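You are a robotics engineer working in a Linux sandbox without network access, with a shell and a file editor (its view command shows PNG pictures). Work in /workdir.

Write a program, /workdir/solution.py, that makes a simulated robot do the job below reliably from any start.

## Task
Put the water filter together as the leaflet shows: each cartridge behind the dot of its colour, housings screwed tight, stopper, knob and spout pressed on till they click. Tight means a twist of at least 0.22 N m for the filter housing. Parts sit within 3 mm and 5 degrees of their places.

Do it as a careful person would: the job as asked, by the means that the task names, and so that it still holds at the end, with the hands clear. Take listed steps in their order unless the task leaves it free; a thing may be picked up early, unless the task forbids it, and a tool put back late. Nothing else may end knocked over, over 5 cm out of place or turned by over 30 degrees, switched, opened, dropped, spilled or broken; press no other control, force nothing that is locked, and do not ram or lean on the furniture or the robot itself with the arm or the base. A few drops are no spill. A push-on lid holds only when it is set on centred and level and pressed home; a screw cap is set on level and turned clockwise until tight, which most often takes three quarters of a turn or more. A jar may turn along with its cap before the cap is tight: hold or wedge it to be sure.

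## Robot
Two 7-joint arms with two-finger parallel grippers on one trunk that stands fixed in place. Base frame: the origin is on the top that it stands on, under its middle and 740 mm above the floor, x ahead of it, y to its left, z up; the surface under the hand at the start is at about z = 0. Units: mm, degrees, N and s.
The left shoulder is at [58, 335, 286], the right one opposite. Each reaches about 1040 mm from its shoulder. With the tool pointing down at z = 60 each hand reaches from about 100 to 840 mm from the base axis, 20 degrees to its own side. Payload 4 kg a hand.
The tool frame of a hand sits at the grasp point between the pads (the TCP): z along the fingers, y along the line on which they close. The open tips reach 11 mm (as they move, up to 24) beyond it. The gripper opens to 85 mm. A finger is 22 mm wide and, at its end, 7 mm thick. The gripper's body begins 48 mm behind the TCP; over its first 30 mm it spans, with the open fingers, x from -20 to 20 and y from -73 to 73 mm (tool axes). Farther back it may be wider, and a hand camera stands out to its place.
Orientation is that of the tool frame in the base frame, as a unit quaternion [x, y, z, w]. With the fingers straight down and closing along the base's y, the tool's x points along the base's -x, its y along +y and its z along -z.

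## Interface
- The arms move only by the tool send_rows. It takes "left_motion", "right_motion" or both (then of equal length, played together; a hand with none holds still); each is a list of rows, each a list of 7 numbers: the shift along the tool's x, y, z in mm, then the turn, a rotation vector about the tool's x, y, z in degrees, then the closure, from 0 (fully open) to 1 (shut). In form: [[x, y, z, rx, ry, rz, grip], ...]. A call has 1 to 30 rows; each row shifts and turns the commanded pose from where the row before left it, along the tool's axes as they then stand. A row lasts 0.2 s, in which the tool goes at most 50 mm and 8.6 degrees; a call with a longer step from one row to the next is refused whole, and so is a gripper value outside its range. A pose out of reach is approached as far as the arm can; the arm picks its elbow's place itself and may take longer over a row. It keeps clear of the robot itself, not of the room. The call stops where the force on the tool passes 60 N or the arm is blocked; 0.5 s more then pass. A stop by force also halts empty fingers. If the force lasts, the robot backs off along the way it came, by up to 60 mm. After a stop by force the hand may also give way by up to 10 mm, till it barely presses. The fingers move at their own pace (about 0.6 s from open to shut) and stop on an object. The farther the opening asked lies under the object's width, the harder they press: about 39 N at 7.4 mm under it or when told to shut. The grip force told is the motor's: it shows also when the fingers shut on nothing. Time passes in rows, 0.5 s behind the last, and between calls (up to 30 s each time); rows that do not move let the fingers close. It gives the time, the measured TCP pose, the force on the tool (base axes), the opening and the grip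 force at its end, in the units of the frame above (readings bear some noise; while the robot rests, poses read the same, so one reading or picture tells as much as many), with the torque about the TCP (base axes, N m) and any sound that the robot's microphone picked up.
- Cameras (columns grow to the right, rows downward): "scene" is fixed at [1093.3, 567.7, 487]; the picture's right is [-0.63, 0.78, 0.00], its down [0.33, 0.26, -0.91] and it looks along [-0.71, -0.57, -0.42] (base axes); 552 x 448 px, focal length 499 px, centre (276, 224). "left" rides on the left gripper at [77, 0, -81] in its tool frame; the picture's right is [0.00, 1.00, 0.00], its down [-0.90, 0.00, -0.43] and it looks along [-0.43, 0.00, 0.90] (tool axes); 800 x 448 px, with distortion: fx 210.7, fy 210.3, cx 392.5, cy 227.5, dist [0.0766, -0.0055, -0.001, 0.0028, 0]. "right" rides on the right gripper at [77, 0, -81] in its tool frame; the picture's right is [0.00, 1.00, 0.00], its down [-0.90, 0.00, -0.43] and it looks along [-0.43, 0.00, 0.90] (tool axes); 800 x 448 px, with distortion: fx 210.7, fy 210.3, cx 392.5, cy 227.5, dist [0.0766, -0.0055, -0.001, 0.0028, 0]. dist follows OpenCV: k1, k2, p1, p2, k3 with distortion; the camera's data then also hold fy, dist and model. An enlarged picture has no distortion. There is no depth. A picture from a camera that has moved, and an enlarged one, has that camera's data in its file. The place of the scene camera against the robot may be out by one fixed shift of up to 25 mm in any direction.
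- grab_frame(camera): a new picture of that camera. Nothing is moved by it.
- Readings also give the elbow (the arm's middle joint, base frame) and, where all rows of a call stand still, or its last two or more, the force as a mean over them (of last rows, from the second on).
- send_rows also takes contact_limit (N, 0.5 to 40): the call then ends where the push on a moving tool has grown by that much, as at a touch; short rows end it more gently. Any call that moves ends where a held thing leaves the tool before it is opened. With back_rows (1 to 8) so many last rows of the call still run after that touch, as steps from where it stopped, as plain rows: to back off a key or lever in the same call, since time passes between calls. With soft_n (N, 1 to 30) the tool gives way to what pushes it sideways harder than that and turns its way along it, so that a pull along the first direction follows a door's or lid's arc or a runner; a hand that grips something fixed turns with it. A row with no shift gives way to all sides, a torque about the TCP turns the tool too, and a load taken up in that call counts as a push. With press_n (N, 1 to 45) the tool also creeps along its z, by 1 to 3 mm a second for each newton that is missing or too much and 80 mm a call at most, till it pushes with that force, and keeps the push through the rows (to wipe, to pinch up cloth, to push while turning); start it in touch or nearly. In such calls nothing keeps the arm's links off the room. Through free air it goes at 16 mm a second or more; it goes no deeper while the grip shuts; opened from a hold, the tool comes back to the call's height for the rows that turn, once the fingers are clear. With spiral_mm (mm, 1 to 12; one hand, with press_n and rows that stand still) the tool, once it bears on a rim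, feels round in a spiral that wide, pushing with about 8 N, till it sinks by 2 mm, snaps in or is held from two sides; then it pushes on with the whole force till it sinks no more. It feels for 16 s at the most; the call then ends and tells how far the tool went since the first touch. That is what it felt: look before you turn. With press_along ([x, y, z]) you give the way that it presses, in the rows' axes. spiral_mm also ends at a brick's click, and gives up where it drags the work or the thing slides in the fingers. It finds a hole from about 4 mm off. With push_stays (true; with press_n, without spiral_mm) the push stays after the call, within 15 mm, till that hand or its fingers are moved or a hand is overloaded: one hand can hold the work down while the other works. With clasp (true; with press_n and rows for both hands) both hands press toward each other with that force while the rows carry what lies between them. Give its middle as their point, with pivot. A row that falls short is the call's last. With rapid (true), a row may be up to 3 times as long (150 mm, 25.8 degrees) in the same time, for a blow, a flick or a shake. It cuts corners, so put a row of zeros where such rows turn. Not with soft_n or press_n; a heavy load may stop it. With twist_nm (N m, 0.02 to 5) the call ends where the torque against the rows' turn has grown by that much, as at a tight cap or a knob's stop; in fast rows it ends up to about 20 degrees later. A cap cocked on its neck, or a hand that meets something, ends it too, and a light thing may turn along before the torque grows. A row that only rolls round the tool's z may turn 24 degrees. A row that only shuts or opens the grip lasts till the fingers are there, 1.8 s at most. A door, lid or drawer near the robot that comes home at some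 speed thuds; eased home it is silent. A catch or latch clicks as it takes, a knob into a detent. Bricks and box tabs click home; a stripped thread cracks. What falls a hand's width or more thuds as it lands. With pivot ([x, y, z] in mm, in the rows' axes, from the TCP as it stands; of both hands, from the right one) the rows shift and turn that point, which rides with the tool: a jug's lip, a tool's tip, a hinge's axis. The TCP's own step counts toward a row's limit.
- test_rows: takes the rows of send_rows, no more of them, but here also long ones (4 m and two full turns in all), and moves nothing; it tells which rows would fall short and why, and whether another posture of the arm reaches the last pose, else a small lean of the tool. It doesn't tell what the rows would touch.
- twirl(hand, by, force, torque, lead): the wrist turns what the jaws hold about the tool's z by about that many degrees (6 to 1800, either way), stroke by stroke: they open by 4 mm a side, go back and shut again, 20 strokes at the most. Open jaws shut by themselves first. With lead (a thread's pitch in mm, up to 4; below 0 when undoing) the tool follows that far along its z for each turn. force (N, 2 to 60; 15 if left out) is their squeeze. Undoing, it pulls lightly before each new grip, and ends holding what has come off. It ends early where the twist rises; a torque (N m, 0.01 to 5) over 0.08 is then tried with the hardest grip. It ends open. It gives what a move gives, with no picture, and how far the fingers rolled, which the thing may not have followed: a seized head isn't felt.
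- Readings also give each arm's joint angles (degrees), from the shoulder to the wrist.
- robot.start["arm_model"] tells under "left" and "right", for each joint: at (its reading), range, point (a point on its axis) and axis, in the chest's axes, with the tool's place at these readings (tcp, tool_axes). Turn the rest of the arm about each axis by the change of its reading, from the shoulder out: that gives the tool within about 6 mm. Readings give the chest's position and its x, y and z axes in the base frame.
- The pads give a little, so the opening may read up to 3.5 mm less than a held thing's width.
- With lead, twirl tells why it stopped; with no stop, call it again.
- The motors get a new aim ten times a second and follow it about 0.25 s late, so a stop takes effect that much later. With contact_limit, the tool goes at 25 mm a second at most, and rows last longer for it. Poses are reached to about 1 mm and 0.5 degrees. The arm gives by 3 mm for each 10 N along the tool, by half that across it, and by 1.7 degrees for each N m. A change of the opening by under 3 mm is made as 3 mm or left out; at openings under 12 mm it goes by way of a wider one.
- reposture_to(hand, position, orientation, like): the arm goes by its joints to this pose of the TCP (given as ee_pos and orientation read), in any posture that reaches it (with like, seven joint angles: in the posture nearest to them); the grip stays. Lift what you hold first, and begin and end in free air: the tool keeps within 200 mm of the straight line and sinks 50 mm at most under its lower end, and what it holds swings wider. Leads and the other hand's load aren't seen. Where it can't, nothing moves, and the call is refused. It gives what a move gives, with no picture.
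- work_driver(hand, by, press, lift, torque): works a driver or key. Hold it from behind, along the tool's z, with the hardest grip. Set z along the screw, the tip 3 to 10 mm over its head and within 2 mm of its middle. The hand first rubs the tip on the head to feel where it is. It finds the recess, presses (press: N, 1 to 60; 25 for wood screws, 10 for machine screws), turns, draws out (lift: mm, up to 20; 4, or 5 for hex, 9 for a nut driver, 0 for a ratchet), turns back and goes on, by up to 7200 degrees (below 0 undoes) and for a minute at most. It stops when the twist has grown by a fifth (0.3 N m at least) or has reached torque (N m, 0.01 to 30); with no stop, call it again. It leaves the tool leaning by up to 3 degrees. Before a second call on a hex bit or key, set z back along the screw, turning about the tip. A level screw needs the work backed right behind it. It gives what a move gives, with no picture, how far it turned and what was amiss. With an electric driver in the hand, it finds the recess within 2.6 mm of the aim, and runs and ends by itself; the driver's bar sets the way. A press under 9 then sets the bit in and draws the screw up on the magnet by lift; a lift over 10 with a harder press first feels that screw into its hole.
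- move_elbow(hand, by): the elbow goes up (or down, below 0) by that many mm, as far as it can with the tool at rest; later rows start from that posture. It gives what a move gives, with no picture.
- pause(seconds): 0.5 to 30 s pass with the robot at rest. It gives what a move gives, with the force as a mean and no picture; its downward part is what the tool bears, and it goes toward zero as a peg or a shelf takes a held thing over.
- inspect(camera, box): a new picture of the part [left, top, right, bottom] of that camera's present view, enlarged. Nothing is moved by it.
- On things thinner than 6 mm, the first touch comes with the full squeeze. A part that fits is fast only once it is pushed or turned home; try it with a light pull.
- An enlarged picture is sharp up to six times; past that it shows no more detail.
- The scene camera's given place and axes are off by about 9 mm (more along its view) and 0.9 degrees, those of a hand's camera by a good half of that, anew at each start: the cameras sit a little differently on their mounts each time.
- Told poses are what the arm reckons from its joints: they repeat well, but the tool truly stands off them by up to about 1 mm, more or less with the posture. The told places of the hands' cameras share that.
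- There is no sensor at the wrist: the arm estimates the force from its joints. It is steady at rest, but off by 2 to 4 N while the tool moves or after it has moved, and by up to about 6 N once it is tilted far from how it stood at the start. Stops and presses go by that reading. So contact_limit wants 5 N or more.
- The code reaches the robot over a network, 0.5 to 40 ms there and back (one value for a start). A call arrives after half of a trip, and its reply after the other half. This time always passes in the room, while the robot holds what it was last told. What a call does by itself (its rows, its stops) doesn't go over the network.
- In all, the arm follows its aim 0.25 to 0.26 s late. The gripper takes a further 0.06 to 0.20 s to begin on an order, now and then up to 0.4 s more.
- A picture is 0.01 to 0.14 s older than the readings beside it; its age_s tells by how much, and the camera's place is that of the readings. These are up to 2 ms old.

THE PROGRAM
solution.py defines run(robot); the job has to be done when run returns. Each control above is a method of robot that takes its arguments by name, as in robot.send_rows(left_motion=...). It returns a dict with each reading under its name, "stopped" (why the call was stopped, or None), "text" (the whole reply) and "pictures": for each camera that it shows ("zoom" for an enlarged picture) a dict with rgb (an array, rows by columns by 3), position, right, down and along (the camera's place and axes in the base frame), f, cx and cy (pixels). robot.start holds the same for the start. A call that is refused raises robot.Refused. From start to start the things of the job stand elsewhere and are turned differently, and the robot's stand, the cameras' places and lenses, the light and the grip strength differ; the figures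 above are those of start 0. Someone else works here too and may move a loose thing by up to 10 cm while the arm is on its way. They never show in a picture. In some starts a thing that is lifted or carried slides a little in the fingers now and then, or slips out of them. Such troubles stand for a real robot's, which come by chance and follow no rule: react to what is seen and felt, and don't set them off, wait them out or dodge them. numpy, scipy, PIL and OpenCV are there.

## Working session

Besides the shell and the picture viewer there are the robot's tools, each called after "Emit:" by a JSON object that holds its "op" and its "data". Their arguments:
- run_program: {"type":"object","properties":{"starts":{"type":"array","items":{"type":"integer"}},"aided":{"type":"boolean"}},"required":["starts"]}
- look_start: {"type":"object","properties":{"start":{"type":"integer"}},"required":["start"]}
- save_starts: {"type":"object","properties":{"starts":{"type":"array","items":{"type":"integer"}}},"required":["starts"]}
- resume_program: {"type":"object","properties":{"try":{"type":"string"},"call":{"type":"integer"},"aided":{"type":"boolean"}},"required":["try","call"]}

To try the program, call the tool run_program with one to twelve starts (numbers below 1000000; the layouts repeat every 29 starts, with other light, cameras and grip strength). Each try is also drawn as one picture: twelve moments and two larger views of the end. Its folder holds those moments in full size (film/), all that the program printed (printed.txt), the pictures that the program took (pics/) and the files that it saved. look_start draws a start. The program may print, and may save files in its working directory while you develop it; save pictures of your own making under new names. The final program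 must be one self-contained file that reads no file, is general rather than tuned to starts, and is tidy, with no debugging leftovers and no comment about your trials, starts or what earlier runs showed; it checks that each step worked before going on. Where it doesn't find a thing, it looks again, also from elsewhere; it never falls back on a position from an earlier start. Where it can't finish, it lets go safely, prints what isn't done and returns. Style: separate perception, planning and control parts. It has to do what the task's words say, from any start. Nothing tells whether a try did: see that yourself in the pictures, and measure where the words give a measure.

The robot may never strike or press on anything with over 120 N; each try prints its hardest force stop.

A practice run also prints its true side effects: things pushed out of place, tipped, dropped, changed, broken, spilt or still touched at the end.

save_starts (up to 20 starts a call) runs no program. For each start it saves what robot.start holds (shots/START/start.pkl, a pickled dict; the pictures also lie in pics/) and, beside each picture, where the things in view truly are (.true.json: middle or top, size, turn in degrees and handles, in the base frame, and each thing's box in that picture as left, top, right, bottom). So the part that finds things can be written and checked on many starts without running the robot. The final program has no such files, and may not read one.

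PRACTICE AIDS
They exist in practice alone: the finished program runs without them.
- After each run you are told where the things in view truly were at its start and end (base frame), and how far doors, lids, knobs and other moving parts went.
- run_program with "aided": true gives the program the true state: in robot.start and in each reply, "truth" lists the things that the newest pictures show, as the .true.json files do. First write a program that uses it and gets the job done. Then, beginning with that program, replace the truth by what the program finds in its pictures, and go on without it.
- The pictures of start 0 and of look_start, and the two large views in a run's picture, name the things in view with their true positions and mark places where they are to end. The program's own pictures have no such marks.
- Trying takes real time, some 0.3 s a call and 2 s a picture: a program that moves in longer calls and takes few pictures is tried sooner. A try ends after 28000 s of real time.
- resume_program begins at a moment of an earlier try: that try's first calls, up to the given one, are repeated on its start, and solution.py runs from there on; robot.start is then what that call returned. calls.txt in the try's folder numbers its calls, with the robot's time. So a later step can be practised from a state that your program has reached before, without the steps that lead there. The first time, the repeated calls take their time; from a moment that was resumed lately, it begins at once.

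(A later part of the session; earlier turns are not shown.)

```bash
cd /workdir && cat src/30_kin.py src/31_world.py src/32_grips.py
```

```text
# ======================================================================
# Planning: arm kinematics
# ======================================================================

def spin(axis, radians):
    """Rotation matrices about one axis for an array of angles."""
    k = np.cross(np.eye(3), axis)
    s, c = np.sin(radians)[:, None, None], np.cos(radians)[:, None, None]
    return np.eye(3) + s * k + (1 - c) * (k @ k)


def zyz_angles(R, flip):
    """Z-Y-Z Euler angles of rotation matrices; flip (+1 or -1) is the middle angle's sign."""
    return np.degrees(np.stack([np.arctan2(flip * R[:, 1, 2], flip * R[:, 0, 2]),
                                flip * np.arccos(np.clip(R[:, 2, 2], -1, 1)),
                                np.arctan2(flip * R[:, 2, 1], -flip * R[:, 2, 0])], 1))


class Arm:
    """Forward and inverse kinematics of one arm, for many postures at once."""

    def __init__(self, model, chest):
        self.points = chest.apply(model["point"])
        self.axes = unit(model["axis"]) @ chest.R.T
        self.tool = chest @ Pose(model["tcp"], np.array(model["tool_axes"]).T)
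        self.low, self.high = np.array(model["range"], float).T
        points, axes, tcp, R = self.forward(-np.array([model["at"]], float))
        self.points, self.axes = points[0], axes[0]
        self.tool = Pose(tcp[0], Rotation.from_matrix(R[0]).as_matrix())
        self.shoulder = self.points[1]
        self.upper = self.points[3, 2] - self.points[1, 2]
        self.fore = self.points[5, 2] - self.points[3, 2]
        self.hand = self.tool.p[2] - self.points[5, 2]
        self.signs = np.sign(self.axes.sum(1))

    def forward(self, q):
        """Joint points, joint axes, tool position and tool orientation."""
        R = np.tile(np.eye(3), (len(q), 1, 1))
        t = np.zeros((len(q), 3))
        points, axes = [], []
        for point, axis, angle in zip(self.points, self.axes, np.radians(q).T):
            points.append(R @ point + t)
            axes.append(R @ axis)
            R = R @ spin(axis, angle)
            t = points[-1] - R @ point
        return np.stack(points, 1), np.stack(axes, 1), R @ self.tool.p + t, R @ self.tool.R

    def pose(self, q):
        _, _, tcp, R = self.forward(np.array([q], float))
        return Pose(tcp[0], R[0])

    def settle(self, q, p, R, rounds=3):
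        """Least joint change that brings postures q to the poses; also the remaining error."""
        lever = 300.0
        for _ in range(rounds):
            points, axes, tcp, now = self.forward(q)
            twist = Rotation.from_matrix(R @ now.transpose(0, 2, 1)).as_rotvec()
            error = np.concatenate([p - tcp, lever * twist], 1)
            J = np.concatenate([np.cross(axes, tcp[:, None] - points), lever * axes], 2)
            step = J @ np.linalg.solve(J.transpose(0, 2, 1) @ J + 9 * np.eye(6), error[..., None])
            q = q + np.degrees(step[..., 0]).clip(-15, 15)
        return q, np.linalg.norm(error, axis=1)

    def postures(self, pose, swivels=np.arange(-75, 76, 15)):
        """Postures with the elbow above or beside the arm that reach a pose."""
        span = pose.p - self.hand * pose.z - self.shoulder
        d = np.linalg.norm(span)
        if not abs(self.upper - self.fore) + 1 < d < self.upper + self.fore - 2:
            return np.zeros((0, 7))
        n = span / d
        along = (self.upper ** 2 - self.fore ** 2 + d * d) / (2 * d)
        up = unit(EZ - n * n[2])
        elbow = along * n + np.sqrt(self.upper ** 2 - along ** 2) * (spin(n, np.radians(swivels)) @ up)
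        z = unit(elbow)
        fore = unit(span - elbow)
        bend = np.arccos(np.clip((z * fore).sum(1), -1, 1))
        x = unit(fore - z * np.cos(bend)[:, None])
        upper = np.stack([x, np.cross(z, x), z], 2)
        wrist = (upper @ spin(EY, bend)).transpose(0, 2, 1) @ pose.R @ self.tool.R.T
        q = np.concatenate([np.c_[zyz_angles(upper, a), np.degrees(bend), zyz_angles(wrist, b)]
                            for a in (1, -1) for b in (1, -1)]) * self.signs
        q = q[self.margin(q) > 0]
        if not len(q):
            return q
        q, error = self.settle(q, pose.p, pose.R)
        return q[(error < 1.5) & (self.margin(q) > 0)]

    def margin(self, q):
        """Degrees to the nearest joint limit."""
        return np.minimum(q - self.low, self.high - q).min(-1)

    def follow(self, q, start, end):
        """Postures along a straight tool move, and whether each arm keeps up."""
        distance, angle = start.gap(end)
        steps = int(max(1, np.ceil(distance / 25), np.ceil(angle / 10)))
        path, keeps_up = [], np.ones(len(q), bool)
        for share in np.arange(1, steps + 1) / steps:
            pose = start.toward(end, share)
            q, error = self.settle(q, pose.p, pose.R)
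            keeps_up &= error < 1.5
            path.append(q)
        return np.stack(path, 1), keeps_up


# ======================================================================
# Planning: obstacles, postures and routes
# ======================================================================

FREE_AIR = 24.0


class Planner:
    """Finds clear postures and routes for one arm among solids, the other arm standing still."""

    def __init__(self, arms, joints, hand, solids):
        self.arm, self.now, self.solids = arms[hand], joints[hand], solids
        other = other_hand(hand)
        points, _, tcp, R = (v[0] for v in arms[other].forward(joints[other][None]))
        self.robot = [rod(arm.shoulder * [1, 1, 0], arm.shoulder + 55 * EZ, 56) for arm in arms.values()]
        self.stranger = [self.robot[HANDS.index(other)], rod(points[1], points[3], 66), rod(points[3], points[5], 62),
                         Solid(Pose(points[3]), (62, 62, 62)), Solid(Pose(points[5]), (55, 55, 55)),
                         Solid(Pose(tcp, R) @ Pose([28, 0, -140]), (80, 76, 166))]

    def hand_clearance(self, poses, spheres):
        """Room around the hand, and what it holds, at each tool pose."""
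        centres = np.stack([pose.apply(spheres[:, :3]) for pose in poses])
        return np.minimum(clearance(self.solids, centres, spheres[:, 3]),
                          clearance(self.robot + self.stranger, centres, spheres[:, 3]) - 12)

    def link_clearance(self, q):
        """Room around the arm's links, less what their rough shapes may be off by."""
        points, _, tcp, R = self.arm.forward(q)
        shoulder, elbow, wrist = points[:, 1], points[:, 3], points[:, 5]
        flange = tcp - 200 * R[..., 2]
        centres = np.stack([shoulder + s * (elbow - shoulder) for s in (0.3, 0.45, 0.6, 0.75, 0.88, 1)]
                           + [elbow + s * (wrist - elbow) for s in (0.2, 0.4, 0.6, 0.8, 1)]
                           + [wrist + s * (flange - wrist) for s in (0.5, 1)], 1)
        radii = np.array([52, 50, 50, 52, 58, 64, 56, 50, 46, 48, 56, 50, 46], float)
        least = clearance(self.solids + self.stranger, centres, radii)
        return np.minimum(least, clearance(self.robot, centres[:, 8:], radii[8:])) - 10

    def clearance(self, q, spheres):
        _, _, tcp, R = self.arm.forward(q)
        centres = tcp[:, None] + spheres[:, :3] @ R.transpose(0, 2, 1)
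        return np.minimum.reduce([self.link_clearance(q) + 12, clearance(self.solids, centres, spheres[:, 3]),
                                  clearance(self.robot + self.stranger, centres, spheres[:, 3]) - 12])

    def effort(self, q, since):
        """About the seconds it takes to go from one posture to others."""
        change = np.abs(q - since)
        return change[..., :6].max(-1) / 20 + change[..., 6] / 100

    def posture(self, poses, since=None, margin=6.0):
        """Best (cost, posture) at the first pose from which straight moves lead through the rest."""
        q = self.arm.postures(poses[0])
        if not len(q):
            return None
        since = self.now if since is None else since
        near, error = self.arm.settle(since[None], poses[0].p, poses[0].R, rounds=12)
        q = np.vstack([q, near[error < 1]])
        path, fine = q[:, None], np.ones(len(q), bool)
        for start, end in zip(poses, poses[1:]):
            more, keeps_up = self.arm.follow(path[:, -1], start, end)
            path, fine = np.concatenate([path, more], 1), fine & keeps_up
        limits = self.arm.margin(path).min(1)
        fine &= limits > margin
        if not fine.any():
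            return None
        path, limits = path[fine], limits[fine]
        room = self.link_clearance(path.reshape(-1, 7)).reshape(path.shape[:2]).min(1)
        elbow = self.arm.forward(path[:, 0])[0][:, 3, 2]
        cost = (self.effort(path[:, 0], since) + np.maximum(25 - limits, 0) / 3 + np.maximum(35 - room, 0) / 4
                + (710 - elbow) / 60 + np.maximum(15 - np.abs(path[..., 5]).min(1), 0) / 3)
        cost[room < 4] = np.inf
        best = cost.argmin()
        return (cost[best], path[best, 0]) if np.isfinite(cost[best]) else None

    def sweep(self, a, b):
        """Postures along a move by the joints, close enough to test for collisions."""
        change = np.abs(b - a)
        steps = int(max(change[:4].max() / 1.2, change[4:6].max() / 2.5, change[6] / 8)) + 2
        return np.linspace(a, b, steps)

    def route(self, goal, spheres):
        """Postures that lead to the goal by clear joint moves, or None."""
        ends = np.array([self.now, goal])
        need = min(22.0, self.clearance(ends, spheres).min() - 2)
        nodes = [self.now, goal, np.r_[self.now[:6], goal[6]], np.r_[goal[:6], self.now[6]]]
        for q in ends:
            pose = self.arm.pose(q)
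            for lift in (EZ * 50, EZ * 120, EZ * 220, -pose.z * 70):
                path, keeps_up = self.arm.follow(q[None], pose, pose.shifted(lift))
                if keeps_up[0]:
                    nodes += [path[0, -1], np.r_[path[0, -1, :6], ends[:, 6].sum() - q[6]]]
        scatter, blocked, passed = np.random.default_rng(0), set(), set()
        nodes = np.array(nodes)
        for spread in (0, 15, 30, 50, 70):
            extra = self.now + scatter.random((spread * 2, 1)) * (goal - self.now)
            extra = extra + scatter.normal(0, spread, extra.shape) - [0, spread / 2, 0, 0, 0, 0, 0]
            fresh = np.vstack([nodes[2:], extra]) if not spread else extra
            fresh = fresh[(self.arm.margin(fresh) > 4) & (self.clearance(fresh, spheres) >= need)]
            nodes = np.vstack([nodes[:2] if not spread else nodes, fresh])
            path = self.search(nodes, spheres, need, blocked, passed)
            if path is not None:
                return path
        return None

    def search(self, nodes, spheres, need, blocked, passed):
        """Shortest way from node 0 to node 1; a move is tested only once it lies on such a way."""
        change = np.abs(nodes[:, None] - nodes)
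        cost = np.where(change[..., :6].max(-1) < 1e-6, change[..., 6] / 100, change.max(-1) / 20) + 0.8
        for edge in blocked:
            cost[edge] = cost[edge[::-1]] = np.inf
        for _ in range(120):
            _, before = dijkstra(cost, indices=0, return_predecessors=True)
            if before[1] < 0:
                return None
            way = [1]
            while way[0] != 0:
                way.insert(0, before[way[0]])
            for edge in zip(way, way[1:]):
                if edge not in passed:
                    if self.clearance(self.sweep(*nodes[list(edge)]), spheres).min() < need:
                        blocked.add(edge)
                        cost[edge] = cost[edge[::-1]] = np.inf
                        break
                    passed.add(edge)
            else:
                return nodes[way[1:]]
        return None


    def way_out(self, tool, spheres, directions, least):
        """A straight move into free air, as (shift, least room on the way), or None."""
        steps = np.r_[0, 7, 14, 21, np.arange(30, 261, 10)]
        for direction in directions:
            room = self.hand_clearance([tool.shifted(direction * step) for step in steps], spheres)
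            free = np.flatnonzero((room > FREE_AIR) & (steps >= least))
            if len(free) and room[1:free[0] + 1].min() > min(room[0], 1.5) - 0.5:
                return direction * steps[free[0]], room[1:free[0] + 1].min()
        return None

    def best_view(self, tools):
        """The tool pose in free air that is easiest to take, as (posture, pose), or None."""
        room = self.hand_clearance(tools, hand_spheres(FULL_OPENING))
        options = [(self.posture([tool]), tool) for tool, clear in zip(tools, room > FREE_AIR) if clear]
        options = [(found[0] + angle_between(tool.z, -EZ) / 10, found[1], tool) for found, tool in options if found]
        return min(options, key=lambda option: option[0])[1:] if options else None

    def parking(self):
        """A posture that holds the hand high up by its own shoulder."""
        q = np.array([[swing, 0, 0, 80, 0, 100, roll] for swing in (0, 10, -10)
                      for roll in (self.now[6].clip(-150, 150), 0, 90, -90, 150)], float)
        return q[self.clearance(q, hand_spheres(FULL_OPENING)).clip(max=20).argmax()]


# ======================================================================
# Planning: grips, picks and placements
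# ======================================================================

@dataclass(eq=False)
class Grip:
    """A way to hold a part: the tool's pose in the part's frame, the part's width there and the opening around it."""
    pose: Pose
    width: float
    opening: float
    cost: float

    @property
    def upright(self):
        return self.pose.z[2] < -0.999


def grips(height, width, depth, pitches=(0,), yaws=(0,), cost=0.0, aside=0.0):
    """Grips about a point on a part's axis, with the fingertips `depth` beyond it."""
    return [Grip(Pose(EZ * height, tool_down(yaw, pitch)) @ Pose([0, aside, depth - fingertip(width)]),
                 width, width + slack, cost + extra + abs(pitch) / 12 + (pitch < 0))
            for pitch, yaw, (slack, extra) in product(pitches, yaws, ((16, 0), (9, 6)))]


def usable(kind, options):
    """The grips, cheapest first, by which the open hand comes in without touching the part."""
    def room(grip):
        spheres = hand_spheres(grip.opening)
        centres = np.stack([grip.pose.backed(by).apply(spheres[:, :3]) for by in range(0, 80, 8)])
        return clearance(kind.solids, centres, spheres[:, 3]).min()

    return sorted((grip for grip in options if room(grip) > 2), key=lambda grip: grip.cost)


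GRIPS = {kind: usable(kind, options) for kind, options in {
    KNOB: grips(13, 29, 7) + grips(13, 29, 3, (45, 60, -45, 75), cost=5) + grips(8, 29, 3, (135, -135), cost=9),
    STOPPER: grips(21, 17.5, 6) + grips(23, 17.5, 4, (60, 75, -60, 50), cost=5) + grips(17, 17.5, 4, (135, -135), cost=9),
    RING: [grip for aside in (25, -25) for grip in grips(2, 8, 1.3, aside=aside)],
    **{kind: grips(72, 35.5, 10, (0, 15, -15, 30, -30, 45, -45)) + grips(60, 35.5, 8, (45, 60, -45, -60, 75), cost=3)
       for kind in CARTRIDGES.values()},
    HOUSING: grips(117, 33, 6) + grips(82, 52.6, 13, (60, 50, -50, -60, 75, 40, -40, 90), cost=5)
    + grips(55, 52.6, 13, (60, -50, -60, 75, 90), cost=9) + grips(40, 52.6, 13, (130, -130), cost=12),
    SPOUT: grips(88, 10, 10) + grips(88, 10, 10, yaws=(180,), cost=8)
    + grips(32, 21, 4, (60, 75, -60, 50), range(0, 360, 15), cost=5),
}.items()}


@dataclass
class Pick:
    """From `posture` the hand comes in against `approach` to the part at `source` and leaves by `lift`."""
    cost: float
    grip: Grip
    source: Pose
    posture: np.ndarray
    approach: np.ndarray
    lift: np.ndarray


@dataclass
class Placement:
    """From `posture` the hand comes down against `hover` till the part is at `target` and leaves by `retreat`."""
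    cost: float
    target: Pose
    posture: np.ndarray
    hover: np.ndarray
    retreat: np.ndarray


def spins(pose):
    """A pose turned about its own z all the way round, beginning with its x in an upright plane."""
    up = pose.R[2]
    first = heading(up) if abs(up[2]) < 0.9 else 0.0
    return [pose @ flat_pose(0, 0, first + yaw) for yaw in range(0, 360, 15)]


def lookalikes(kind, pose):
    """All poses in which a part fills the same room."""
    poses = [pose] + [pose @ Pose(2 * kind.middle, turn(EX, 180))] * kind.reversible
    return [spun for pose in poses for spun in spins(pose)] if kind.round else poses


def laden(kind, held, width):
    """Spheres of the hand together with a part at a pose in the tool frame."""
    return np.vstack([hand_spheres(width), np.c_[held.apply(kind.skin), np.zeros(len(kind.skin))]])


def crowding(room):
    return 2.5 * max(0.0, 6.5 - room)


def fitting(planner, tools, openings):
    """Which tool poses leave room for the hand at each of the openings."""
    return np.all([planner.hand_clearance(tools, hand_spheres(opening)) > 0.3 for opening in openings], 0)


def plan_pick(planner, thing, grip):
    """The easiest way to take a thing by a grip, or None; the planner must not know the thing."""
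    sources = lookalikes(thing.kind, thing.pose)
    tools = [source @ grip.pose for source in sources]
    loaded, picks = laden(thing.kind, grip.pose.inv(), grip.width), []
    for source, tool, fits in zip(sources, tools, fitting(planner, tools, (grip.opening, grip.width))):
        if not fits or tool.z[2] > -0.5:
            continue
        way_in = planner.way_out(tool, hand_spheres(grip.opening), [-tool.z], 70)
        way_up = way_in and planner.way_out(tool, loaded, [EZ, *unit(circle(0.4, 6) + EZ)], 40)
        found = way_up and planner.posture([tool.shifted(way_in[0]), tool, tool.shifted(way_up[0])])
        if found:
            cost = grip.cost + found[0] + crowding(way_in[1]) + 6 * (way_up[0][:2].any())
            picks.append(Pick(cost, grip, source, found[1], way_in[0], way_up[0]))
    return min(picks, key=lambda pick: pick.cost, default=None)


def plan_placement(planner, neighbours, kind, grip, targets, since):
    """The easiest way to set a part held by a grip down at one of the targets, or None."""
    tools = [target @ grip.pose for target in targets]
    loaded, placements = laden(kind, grip.pose.inv(), grip.width), []
    for target, tool, fits in zip(targets, tools, fitting(planner, tools, (grip.width + 9, grip.width))):
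        if not fits or clearance(neighbours, target.apply(kind.skin), 0.0) < -1:
            continue
        steps = np.arange(40, 261, 10)
        free = planner.hand_clearance([tool.raised(step) for step in steps], loaded) > FREE_AIR
        way_down = free.any() and planner.way_out(tool, hand_spheres(grip.width), [EZ], steps[free.argmax()])
        way_back = way_down and planner.way_out(tool, hand_spheres(grip.width + 9), [-tool.z], 70)
        found = way_back and planner.posture([tool.shifted(way_down[0]), tool, tool.shifted(way_back[0])], since)
        if found:
            cost = found[0] + crowding(min(way_down[1], way_back[1]))
            placements.append(Placement(cost, target, found[1], way_down[0], way_back[0]))
    return min(placements, key=lambda placement: placement.cost, default=None)


def plan_transfer(planners, neighbours, thing, options, goals):
    """The easiest (hand, pick, targets) that brings a thing to a goal, or None.

    `planners` holds a planner and a surcharge for each hand; `goals` are lists of target poses, the best first.
    """
    best, least = None, np.inf
    for grip, (hand, (planner, surcharge)) in product(options, planners.items()):
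        if grip.cost + surcharge + 6 > least:
            continue
        pick = plan_pick(planner, thing, grip)
        for rank, targets in enumerate(goals):
            if not pick or pick.cost + surcharge + 3 * rank + 3 > least:
                break
            placement = plan_placement(planner, neighbours, thing.kind, grip, targets, pick.posture)
            cost = placement and pick.cost + placement.cost + surcharge + 3 * rank
            if placement and cost < least:
                best, least = (hand, pick, targets), cost
    return best


def spare_spots(scene, thing, near):
    """A few bare places on the table, with room around them, where a thing can wait; those near a point first."""
    points = scene.base.apply([[x, y, 0] for x in range(-440, 441, 30) for y in range(-290, 91, 30)])
    room = clearance(scene.solids(thing)[1:], (points[:, None] + EZ * np.array([[10], [60], [110]])), 0.0, 140.0)
    spots = []
    for i in np.argsort(np.linalg.norm(points - near, axis=1) - 3 * room):
        if (len(spots) < 5 and room[i] > 62 and all(np.linalg.norm(points[i] - spot) > 85 for spot in spots)
                and scene.is_bare(points[i], 45)):
            spots.append(points[i])
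    return spots


@dataclass(eq=False)
class Seat:
    """A place on the base, with the part that is mounted there once it is."""
    name: str
    kind: Kind
    foot: Pose
    part: Thing = None
    attempts: int = 0

    def __post_init__(self):
        self.mouth, self.loose, self.home = (self.foot.raised(level) for level in LEVELS[self.kind])

    def holds(self, thing):
        """Whether a thing is on this seat, fastened or not."""
        offset = self.home.local(thing.middle) - thing.kind.middle
        return np.hypot(*offset[:2]) < 4 and abs(offset[2]) < 9 and abs(thing.pose.z[2]) > 0.99


def leaflet_steps(base, dots):
    """The seats in the leaflet's order; those of one step may be filled in any order."""
    def seat(name, kind, place):
        return Seat(name, kind, base @ Pose([*place, 0]))

    bosses = list(zip(dots, BOSSES))
    return [[seat("knob", KNOB, TAP_STEM), seat("stopper", STOPPER, DRAIN_HOLE)],
            [seat(f"ring behind the {dot} dot", RING, boss) for dot, boss in bosses],
            [seat(f"{dot} cartridge", CARTRIDGES[dot], boss) for dot, boss in bosses],
            [seat(f"housing behind the {dot} dot", HOUSING, boss) for dot, boss in bosses],
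            [seat("spout", SPOUT, SPOUT_HOLE)]]
```

```bash
cd /workdir && cat src/40_control.py src/41_looking.py
```

```text
# ======================================================================
# Control: the robot's arms, grippers and cameras
# ======================================================================

class Trouble(Exception):
    """A step did not go as planned."""


class Rig:
    """Thin layer over the robot's calls that keeps its latest readings."""

    def __init__(self, robot):
        self.robot, self.state, self.clicks = robot, robot.start, 0
        chest = Pose(self.state["chest position"], np.array(self.state["chest axes"]).T)
        self.arms = {hand: Arm(self.state["arm_model"][hand], chest) for hand in HANDS}
        self.closure = {hand: 0.0 for hand in HANDS}
        self.offsets = {hand: Pose(np.zeros(3)) for hand in HANDS}
        self.gains = {hand: np.ones(3) for hand in HANDS}
        self.lenses = {hand: self.view_of(hand, self.state["pictures"][hand]) for hand in HANDS}
        self.mounts = {hand: self.pose(hand).inv() @ self.lenses[hand].told for hand in HANDS}

    def call(self, name, **arguments):
        """Makes a call that moves; tells why it stopped, if it did."""
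        try:
            self.state = getattr(self.robot, name)(**arguments)
        except self.robot.Refused as refusal:
            raise Trouble(f"the robot refused {name}: {refusal}") from refusal
        self.clicks += any(sound in str(self.state.get("heard")) for sound in ("snap", "click"))
        return self.state["stopped"]

    def pose(self, hand):
        return Pose(self.state[hand + "_ee_pos"], Rotation.from_quat(self.state[hand + "_orientation"]).as_matrix())

    def joints(self):
        return {hand: np.array(self.state[hand + "_joint angles"], float) for hand in HANDS}

    def width(self, hand):
        return float(np.clip(self.state[hand + "_gripper_width"], 0, FULL_OPENING))

    def rows(self, hand, steps, **options):
        """Plays steps of six numbers in the tool frame, keeping the grip."""
        rows = [[*map(float, step), self.closure[hand]] for step in steps]
        for first in range(0, len(rows), 30):
            if self.call("send_rows", **{hand + "_motion": rows[first:first + 30]}, **options):
                return self.state["stopped"]
        return None

    def line(self, hand, target, stride=30.0, **options):
        """Straight move of the tool, at most `stride` mm a row."""
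        start = self.pose(hand)
        distance, angle = start.gap(target)
        count = int(max(1, np.ceil(distance / stride), np.ceil(angle / 6)))
        poses = [start.toward(target, i / count) for i in range(count + 1)]
        steps = [a.inv() @ b for a, b in zip(poses, poses[1:])]
        return self.rows(hand, [[*step.p, *rotvec(step.R)] for step in steps], **options)

    def roll(self, hand, degrees):
        count = int(np.ceil(abs(degrees) / 20))
        return self.rows(hand, [[0, 0, 0, 0, 0, degrees / count]] * count) if count else None

    def rest(self, hand, count=1, **options):
        return self.rows(hand, [np.zeros(6)] * count, **options)

    def push(self, hand, force, **options):
        """Presses straight down with a force."""
        return self.rest(hand, 3, press_n=force, press_along=(-self.pose(hand).R[2]).tolist(), **options)

    def set_opening(self, hand, opening):
        self.closure[hand] = float(np.clip(1 - opening / FULL_OPENING, 0, 1))
        return self.rest(hand)

    def twirl(self, hand, **arguments):
        stopped = self.call("twirl", hand=hand, **arguments)
        self.closure[hand] = 1 - self.width(hand) / FULL_OPENING
        return stopped

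    def swing(self, hand, goal):
        """Move by the joints to a posture, in pieces that the robot plays without detours."""
        arm, now = self.arms[hand], self.joints()[hand]
        if np.abs(goal - now)[:6].max() < 4 and abs(goal[6] - now[6]) > 15:
            return self.roll(hand, (goal[6] - now[6]) * arm.signs[6])
        path = arm.forward(np.linspace(now, goal, 11))[2]
        bows = np.linalg.norm(path - np.linspace(path[0], path[-1], 11), axis=1).max()
        if bows < 120 and path[:, 2].min() > path[[0, -1], 2].min() - 30:
            pose = arm.pose(goal)
            try:
                return self.call("reposture_to", hand=hand, position=pose.p.tolist(),
                                 orientation=Rotation.from_matrix(pose.R).as_quat().tolist(), like=goal.tolist())
            except Trouble:
                if np.abs(goal - now).max() < 12:
                    raise
        return self.swing(hand, (now + goal) / 2) or self.swing(hand, goal)

    def camera(self, hand, tool):
        return tool @ self.mounts[hand] @ self.offsets[hand]

    def view_of(self, hand, picture):
        return hand_view(picture, hand, self.pose(hand), self.width(hand), self.offsets[hand], self.gains[hand])

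    def wide_view(self, hand):
        return self.view_of(hand, self.robot.grab_frame(camera=hand)["pictures"][hand])

    def close_view(self, hand, points, margin=12.0):
        """Enlarged picture that holds the points and a margin about them."""
        lens, around = self.lenses[hand], points[:, None] + margin * np.vstack([np.eye(3), -np.eye(3)])
        pixels = lens.project(around.reshape(-1, 3), self.camera(hand, self.pose(hand)))
        low, high = np.maximum(pixels.min(0), 0), np.minimum(pixels.max(0), lens.size)
        if (high - low).min() < 12:
            return self.wide_view(hand)
        box = [int(v) for v in (*low, *high)]
        return self.view_of(hand, self.robot.inspect(camera=hand, box=box)["pictures"]["zoom"])


# ======================================================================
# Control: moving about and looking
# ======================================================================

class Scout:
    """Moves one arm at a time through free air, the other parked, and keeps the scene up to date."""

    def __init__(self, robot):
        self.rig, self.scene, self.hand, self.unseen = Rig(robot), None, None, []

    @property
    def tool(self):
        return self.rig.pose(self.hand)

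    def planner(self, hand=None, without=None):
        """A planner for a hand, with the other one where it will be while this one works."""
        hand, joints, solids = hand or self.hand, self.rig.joints(), self.scene.solids(without) + self.unseen
        if hand != self.hand:
            joints[self.hand] = Planner(self.rig.arms, joints, self.hand, solids).parking()
        return Planner(self.rig.arms, joints, hand, solids)

    def travel(self, posture, spheres=None, without=None):
        spheres = hand_spheres(self.rig.width(self.hand)) if spheres is None else spheres
        route = self.planner(without=without).route(posture, spheres)
        if route is None:
            raise Trouble(f"no clear way for the {self.hand} arm")
        for waypoint in route:
            stopped = self.rig.swing(self.hand, waypoint)
            if stopped:
                raise Trouble(stopped)

    def park(self):
        self.travel(self.planner().parking())

    def use(self, hand):
        if hand != self.hand:
            self.park()
            self.hand = hand

    def viewpoints(self, hand, point, distance, apart_from=()):
        """Tool poses from which a hand's camera looks at a point, turned well away from some yaws."""
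        focus = self.rig.mounts[hand].apply(EZ * distance)
        turns = [tool_down(yaw, pitch) for yaw in range(0, 360, 20) for pitch in (0, 20, -15)
                 if all(abs((yaw - used + 180) % 360 - 180) >= 120 for used in apart_from)]
        tools = [Pose(point - R @ focus, R) for R in turns]
        return [tool for tool in tools if tool.p[2] > 170]

    def go_look(self, tools):
        """Takes the hand, opened, to the easiest of some poses; tells whether it got there."""
        found = tools and self.planner().best_view(tools)
        if not found:
            return False
        try:
            self.travel(found[0], hand_spheres(FULL_OPENING))
        except Trouble as trouble:
            print("Could not look from there:", trouble)
            return False
        self.rig.set_opening(self.hand, FULL_OPENING)
        return True

    def look_at(self, point, distance, count):
        """Wide views of a point from `count` sides, by the other hand where the present one can't."""
        views, yaws = [], []
        for hand in (self.hand, other_hand(self.hand)):
            while len(views) < count:
                tools = self.viewpoints(hand, point, distance, yaws)
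                if not tools or not self.planner(hand).best_view(tools):
                    break
                self.use(hand)
                if not self.go_look(tools):
                    break
                views.append(self.rig.wide_view(hand))
                yaws = [heading(-self.tool.R[:, 0])]
        return views

    def find_base(self):
        """Finds the base roughly, lifting the hands for a wider view if need be."""
        base = find_base(list(self.rig.lenses.values()))
        for _ in range(2):
            if base is None:
                for hand in HANDS:
                    self.rig.line(hand, self.rig.pose(hand).shifted([-30, 0, 70]), contact_limit=15)
                base = find_base([self.rig.wide_view(hand) for hand in HANDS])
        if base is None:
            raise Trouble("the filter's base is nowhere to be seen")
        return base

    def calibrate(self, sightings):
        """Looks at the base's marks from near and far and from two sides to fix the base and the present camera."""
        scene, rig, hand, views, yaws = self.scene, self.rig, self.hand, [], []
        marks = np.array([[*mark, DECK] for mark, _ in MARKS])
        rims = (marks[:, None] + circle(15, 4)).reshape(-1, 3)

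        def shows_marks(tool):
            lens = replace(rig.lenses[hand], pose=rig.camera(hand, tool))
            return lens.sees(scene.base.apply(rims)).reshape(-1, 4).all(1).sum() >= 4

        for x, distance, far_side in ((0, 390, False), (-60, 270, False), (60, 270, True), (0, 390, True)):
            tools = self.viewpoints(hand, scene.base.apply([x, -40, DECK]), distance, yaws[:1] * far_side)
            if self.go_look([tool for tool in tools if shows_marks(tool)]):
                yaws.append(heading(-self.tool.R[:, 0]))
                view = rig.close_view(hand, scene.base.apply(marks), 55)
                sightings += sight_marks(view, scene.base, len(yaws) < 3 or distance > 300)
                scene.base, rig.offsets = adjust(sightings, scene.base)
                if distance > 300:
                    views.append(rig.wide_view(hand))
        if sum(view.hand == hand for view, _, _ in sightings) < 6:
            raise Trouble(f"the {hand} camera did not make out the base's marks")
        return views

    def get_to_know(self):
        """Measures the base and the cameras and finds all things; returns the colours of the dots."""
        rig, sightings, views = self.rig, [], []
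        scene = self.scene = Scene(self.find_base())
        self.unseen = [Solid(scene.base @ Pose([50, 250, 135]), (320, 170, 135)), Solid(Pose(EZ * 70), (2000, 2000, 70))]
        self.hand = "right"
        for hand in HANDS:
            self.use(hand)
            views += self.calibrate(sightings)
            for x in (-300, 300):
                if self.go_look(self.viewpoints(hand, scene.base.apply([x, -60, 0]), 400)):
                    views.append(rig.wide_view(hand))
        rig.gains = {hand: white_balance([view for view in views if view.hand == hand], scene.base) for hand in HANDS}
        views = [replace(view, pose=view.told @ rig.offsets[view.hand], rgb=view.rgb * np.float32(rig.gains[view.hand]))
                 for view in views]
        scene.survey(views)
        if not all(thing.pose for thing in scene.things):
            scene.survey(views + self.look_everywhere())
        if scene.of_kind(LEAFLET)[0].pose:
            self.unseen = []
        else:
            self.unseen = self.unseen[:1]
        return read_dots(views, scene.base)

    def look_everywhere(self):
        return [view for x, y in ((-330, 0), (-200, -200), (0, 0), (120, -200), (330, -30))
                for view in self.look_at(self.scene.base.apply([x, y, 0]), 350, 1)]

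    def seek(self, thing, near):
        """Looks for a thing that is not where it was, first about a point and then all over the table."""
        scene, thing.pose = self.scene, None
        views = self.look_at(near * [1, 1, 0], 340, 2)
        scene.review(views)
        if not (views and scene.find(thing.kind, views, scene.around(near, 179), 0.42)):
            views += self.look_everywhere()
            scene.review(views)
            if not scene.find(thing.kind, views, TABLE_AREA):
                raise Trouble(f"a {thing.kind.name} is nowhere to be seen")

    def study(self, thing, views=()):
        """Refits a resting thing in a new close picture, along with earlier ones; returns it, or None if it's gone."""
        kind, hiders = thing.kind, self.scene.solids(thing)
        view = self.rig.close_view(self.hand, thing.pose.apply(kind.hull))
        pose, quality = fit(kind, [view], thing.pose, *freedom(kind, thing.pose, 2.5), hiders, fine=0.25)
        if quality < PRESENT:
            return None
        if views and np.linalg.norm(pose.apply(kind.middle) - thing.middle) < 4:
            pose, _ = fit(kind, [*views, view], thing.pose, *freedom(kind, thing.pose, 2.0), hiders, fine=0.25)
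        thing.pose = pose
        return view

    def sits_home(self, thing, seat, view=None):
        """Whether a picture shows a thing at its final place on a seat."""
        kind = thing.kind
        view = view or self.rig.close_view(self.hand, seat.home.apply(kind.hull))
        pose, quality = fit(kind, [view], seat.home, [0.6, 0.6, 3, 1, 1, 0 if kind.round else 3], np.eye(3),
                            self.scene.solids(thing), fine=0.25)
        distance, angle = seat.home.gap(pose)
        return quality > PRESENT and distance < 3.5 and angle < 4.5
```

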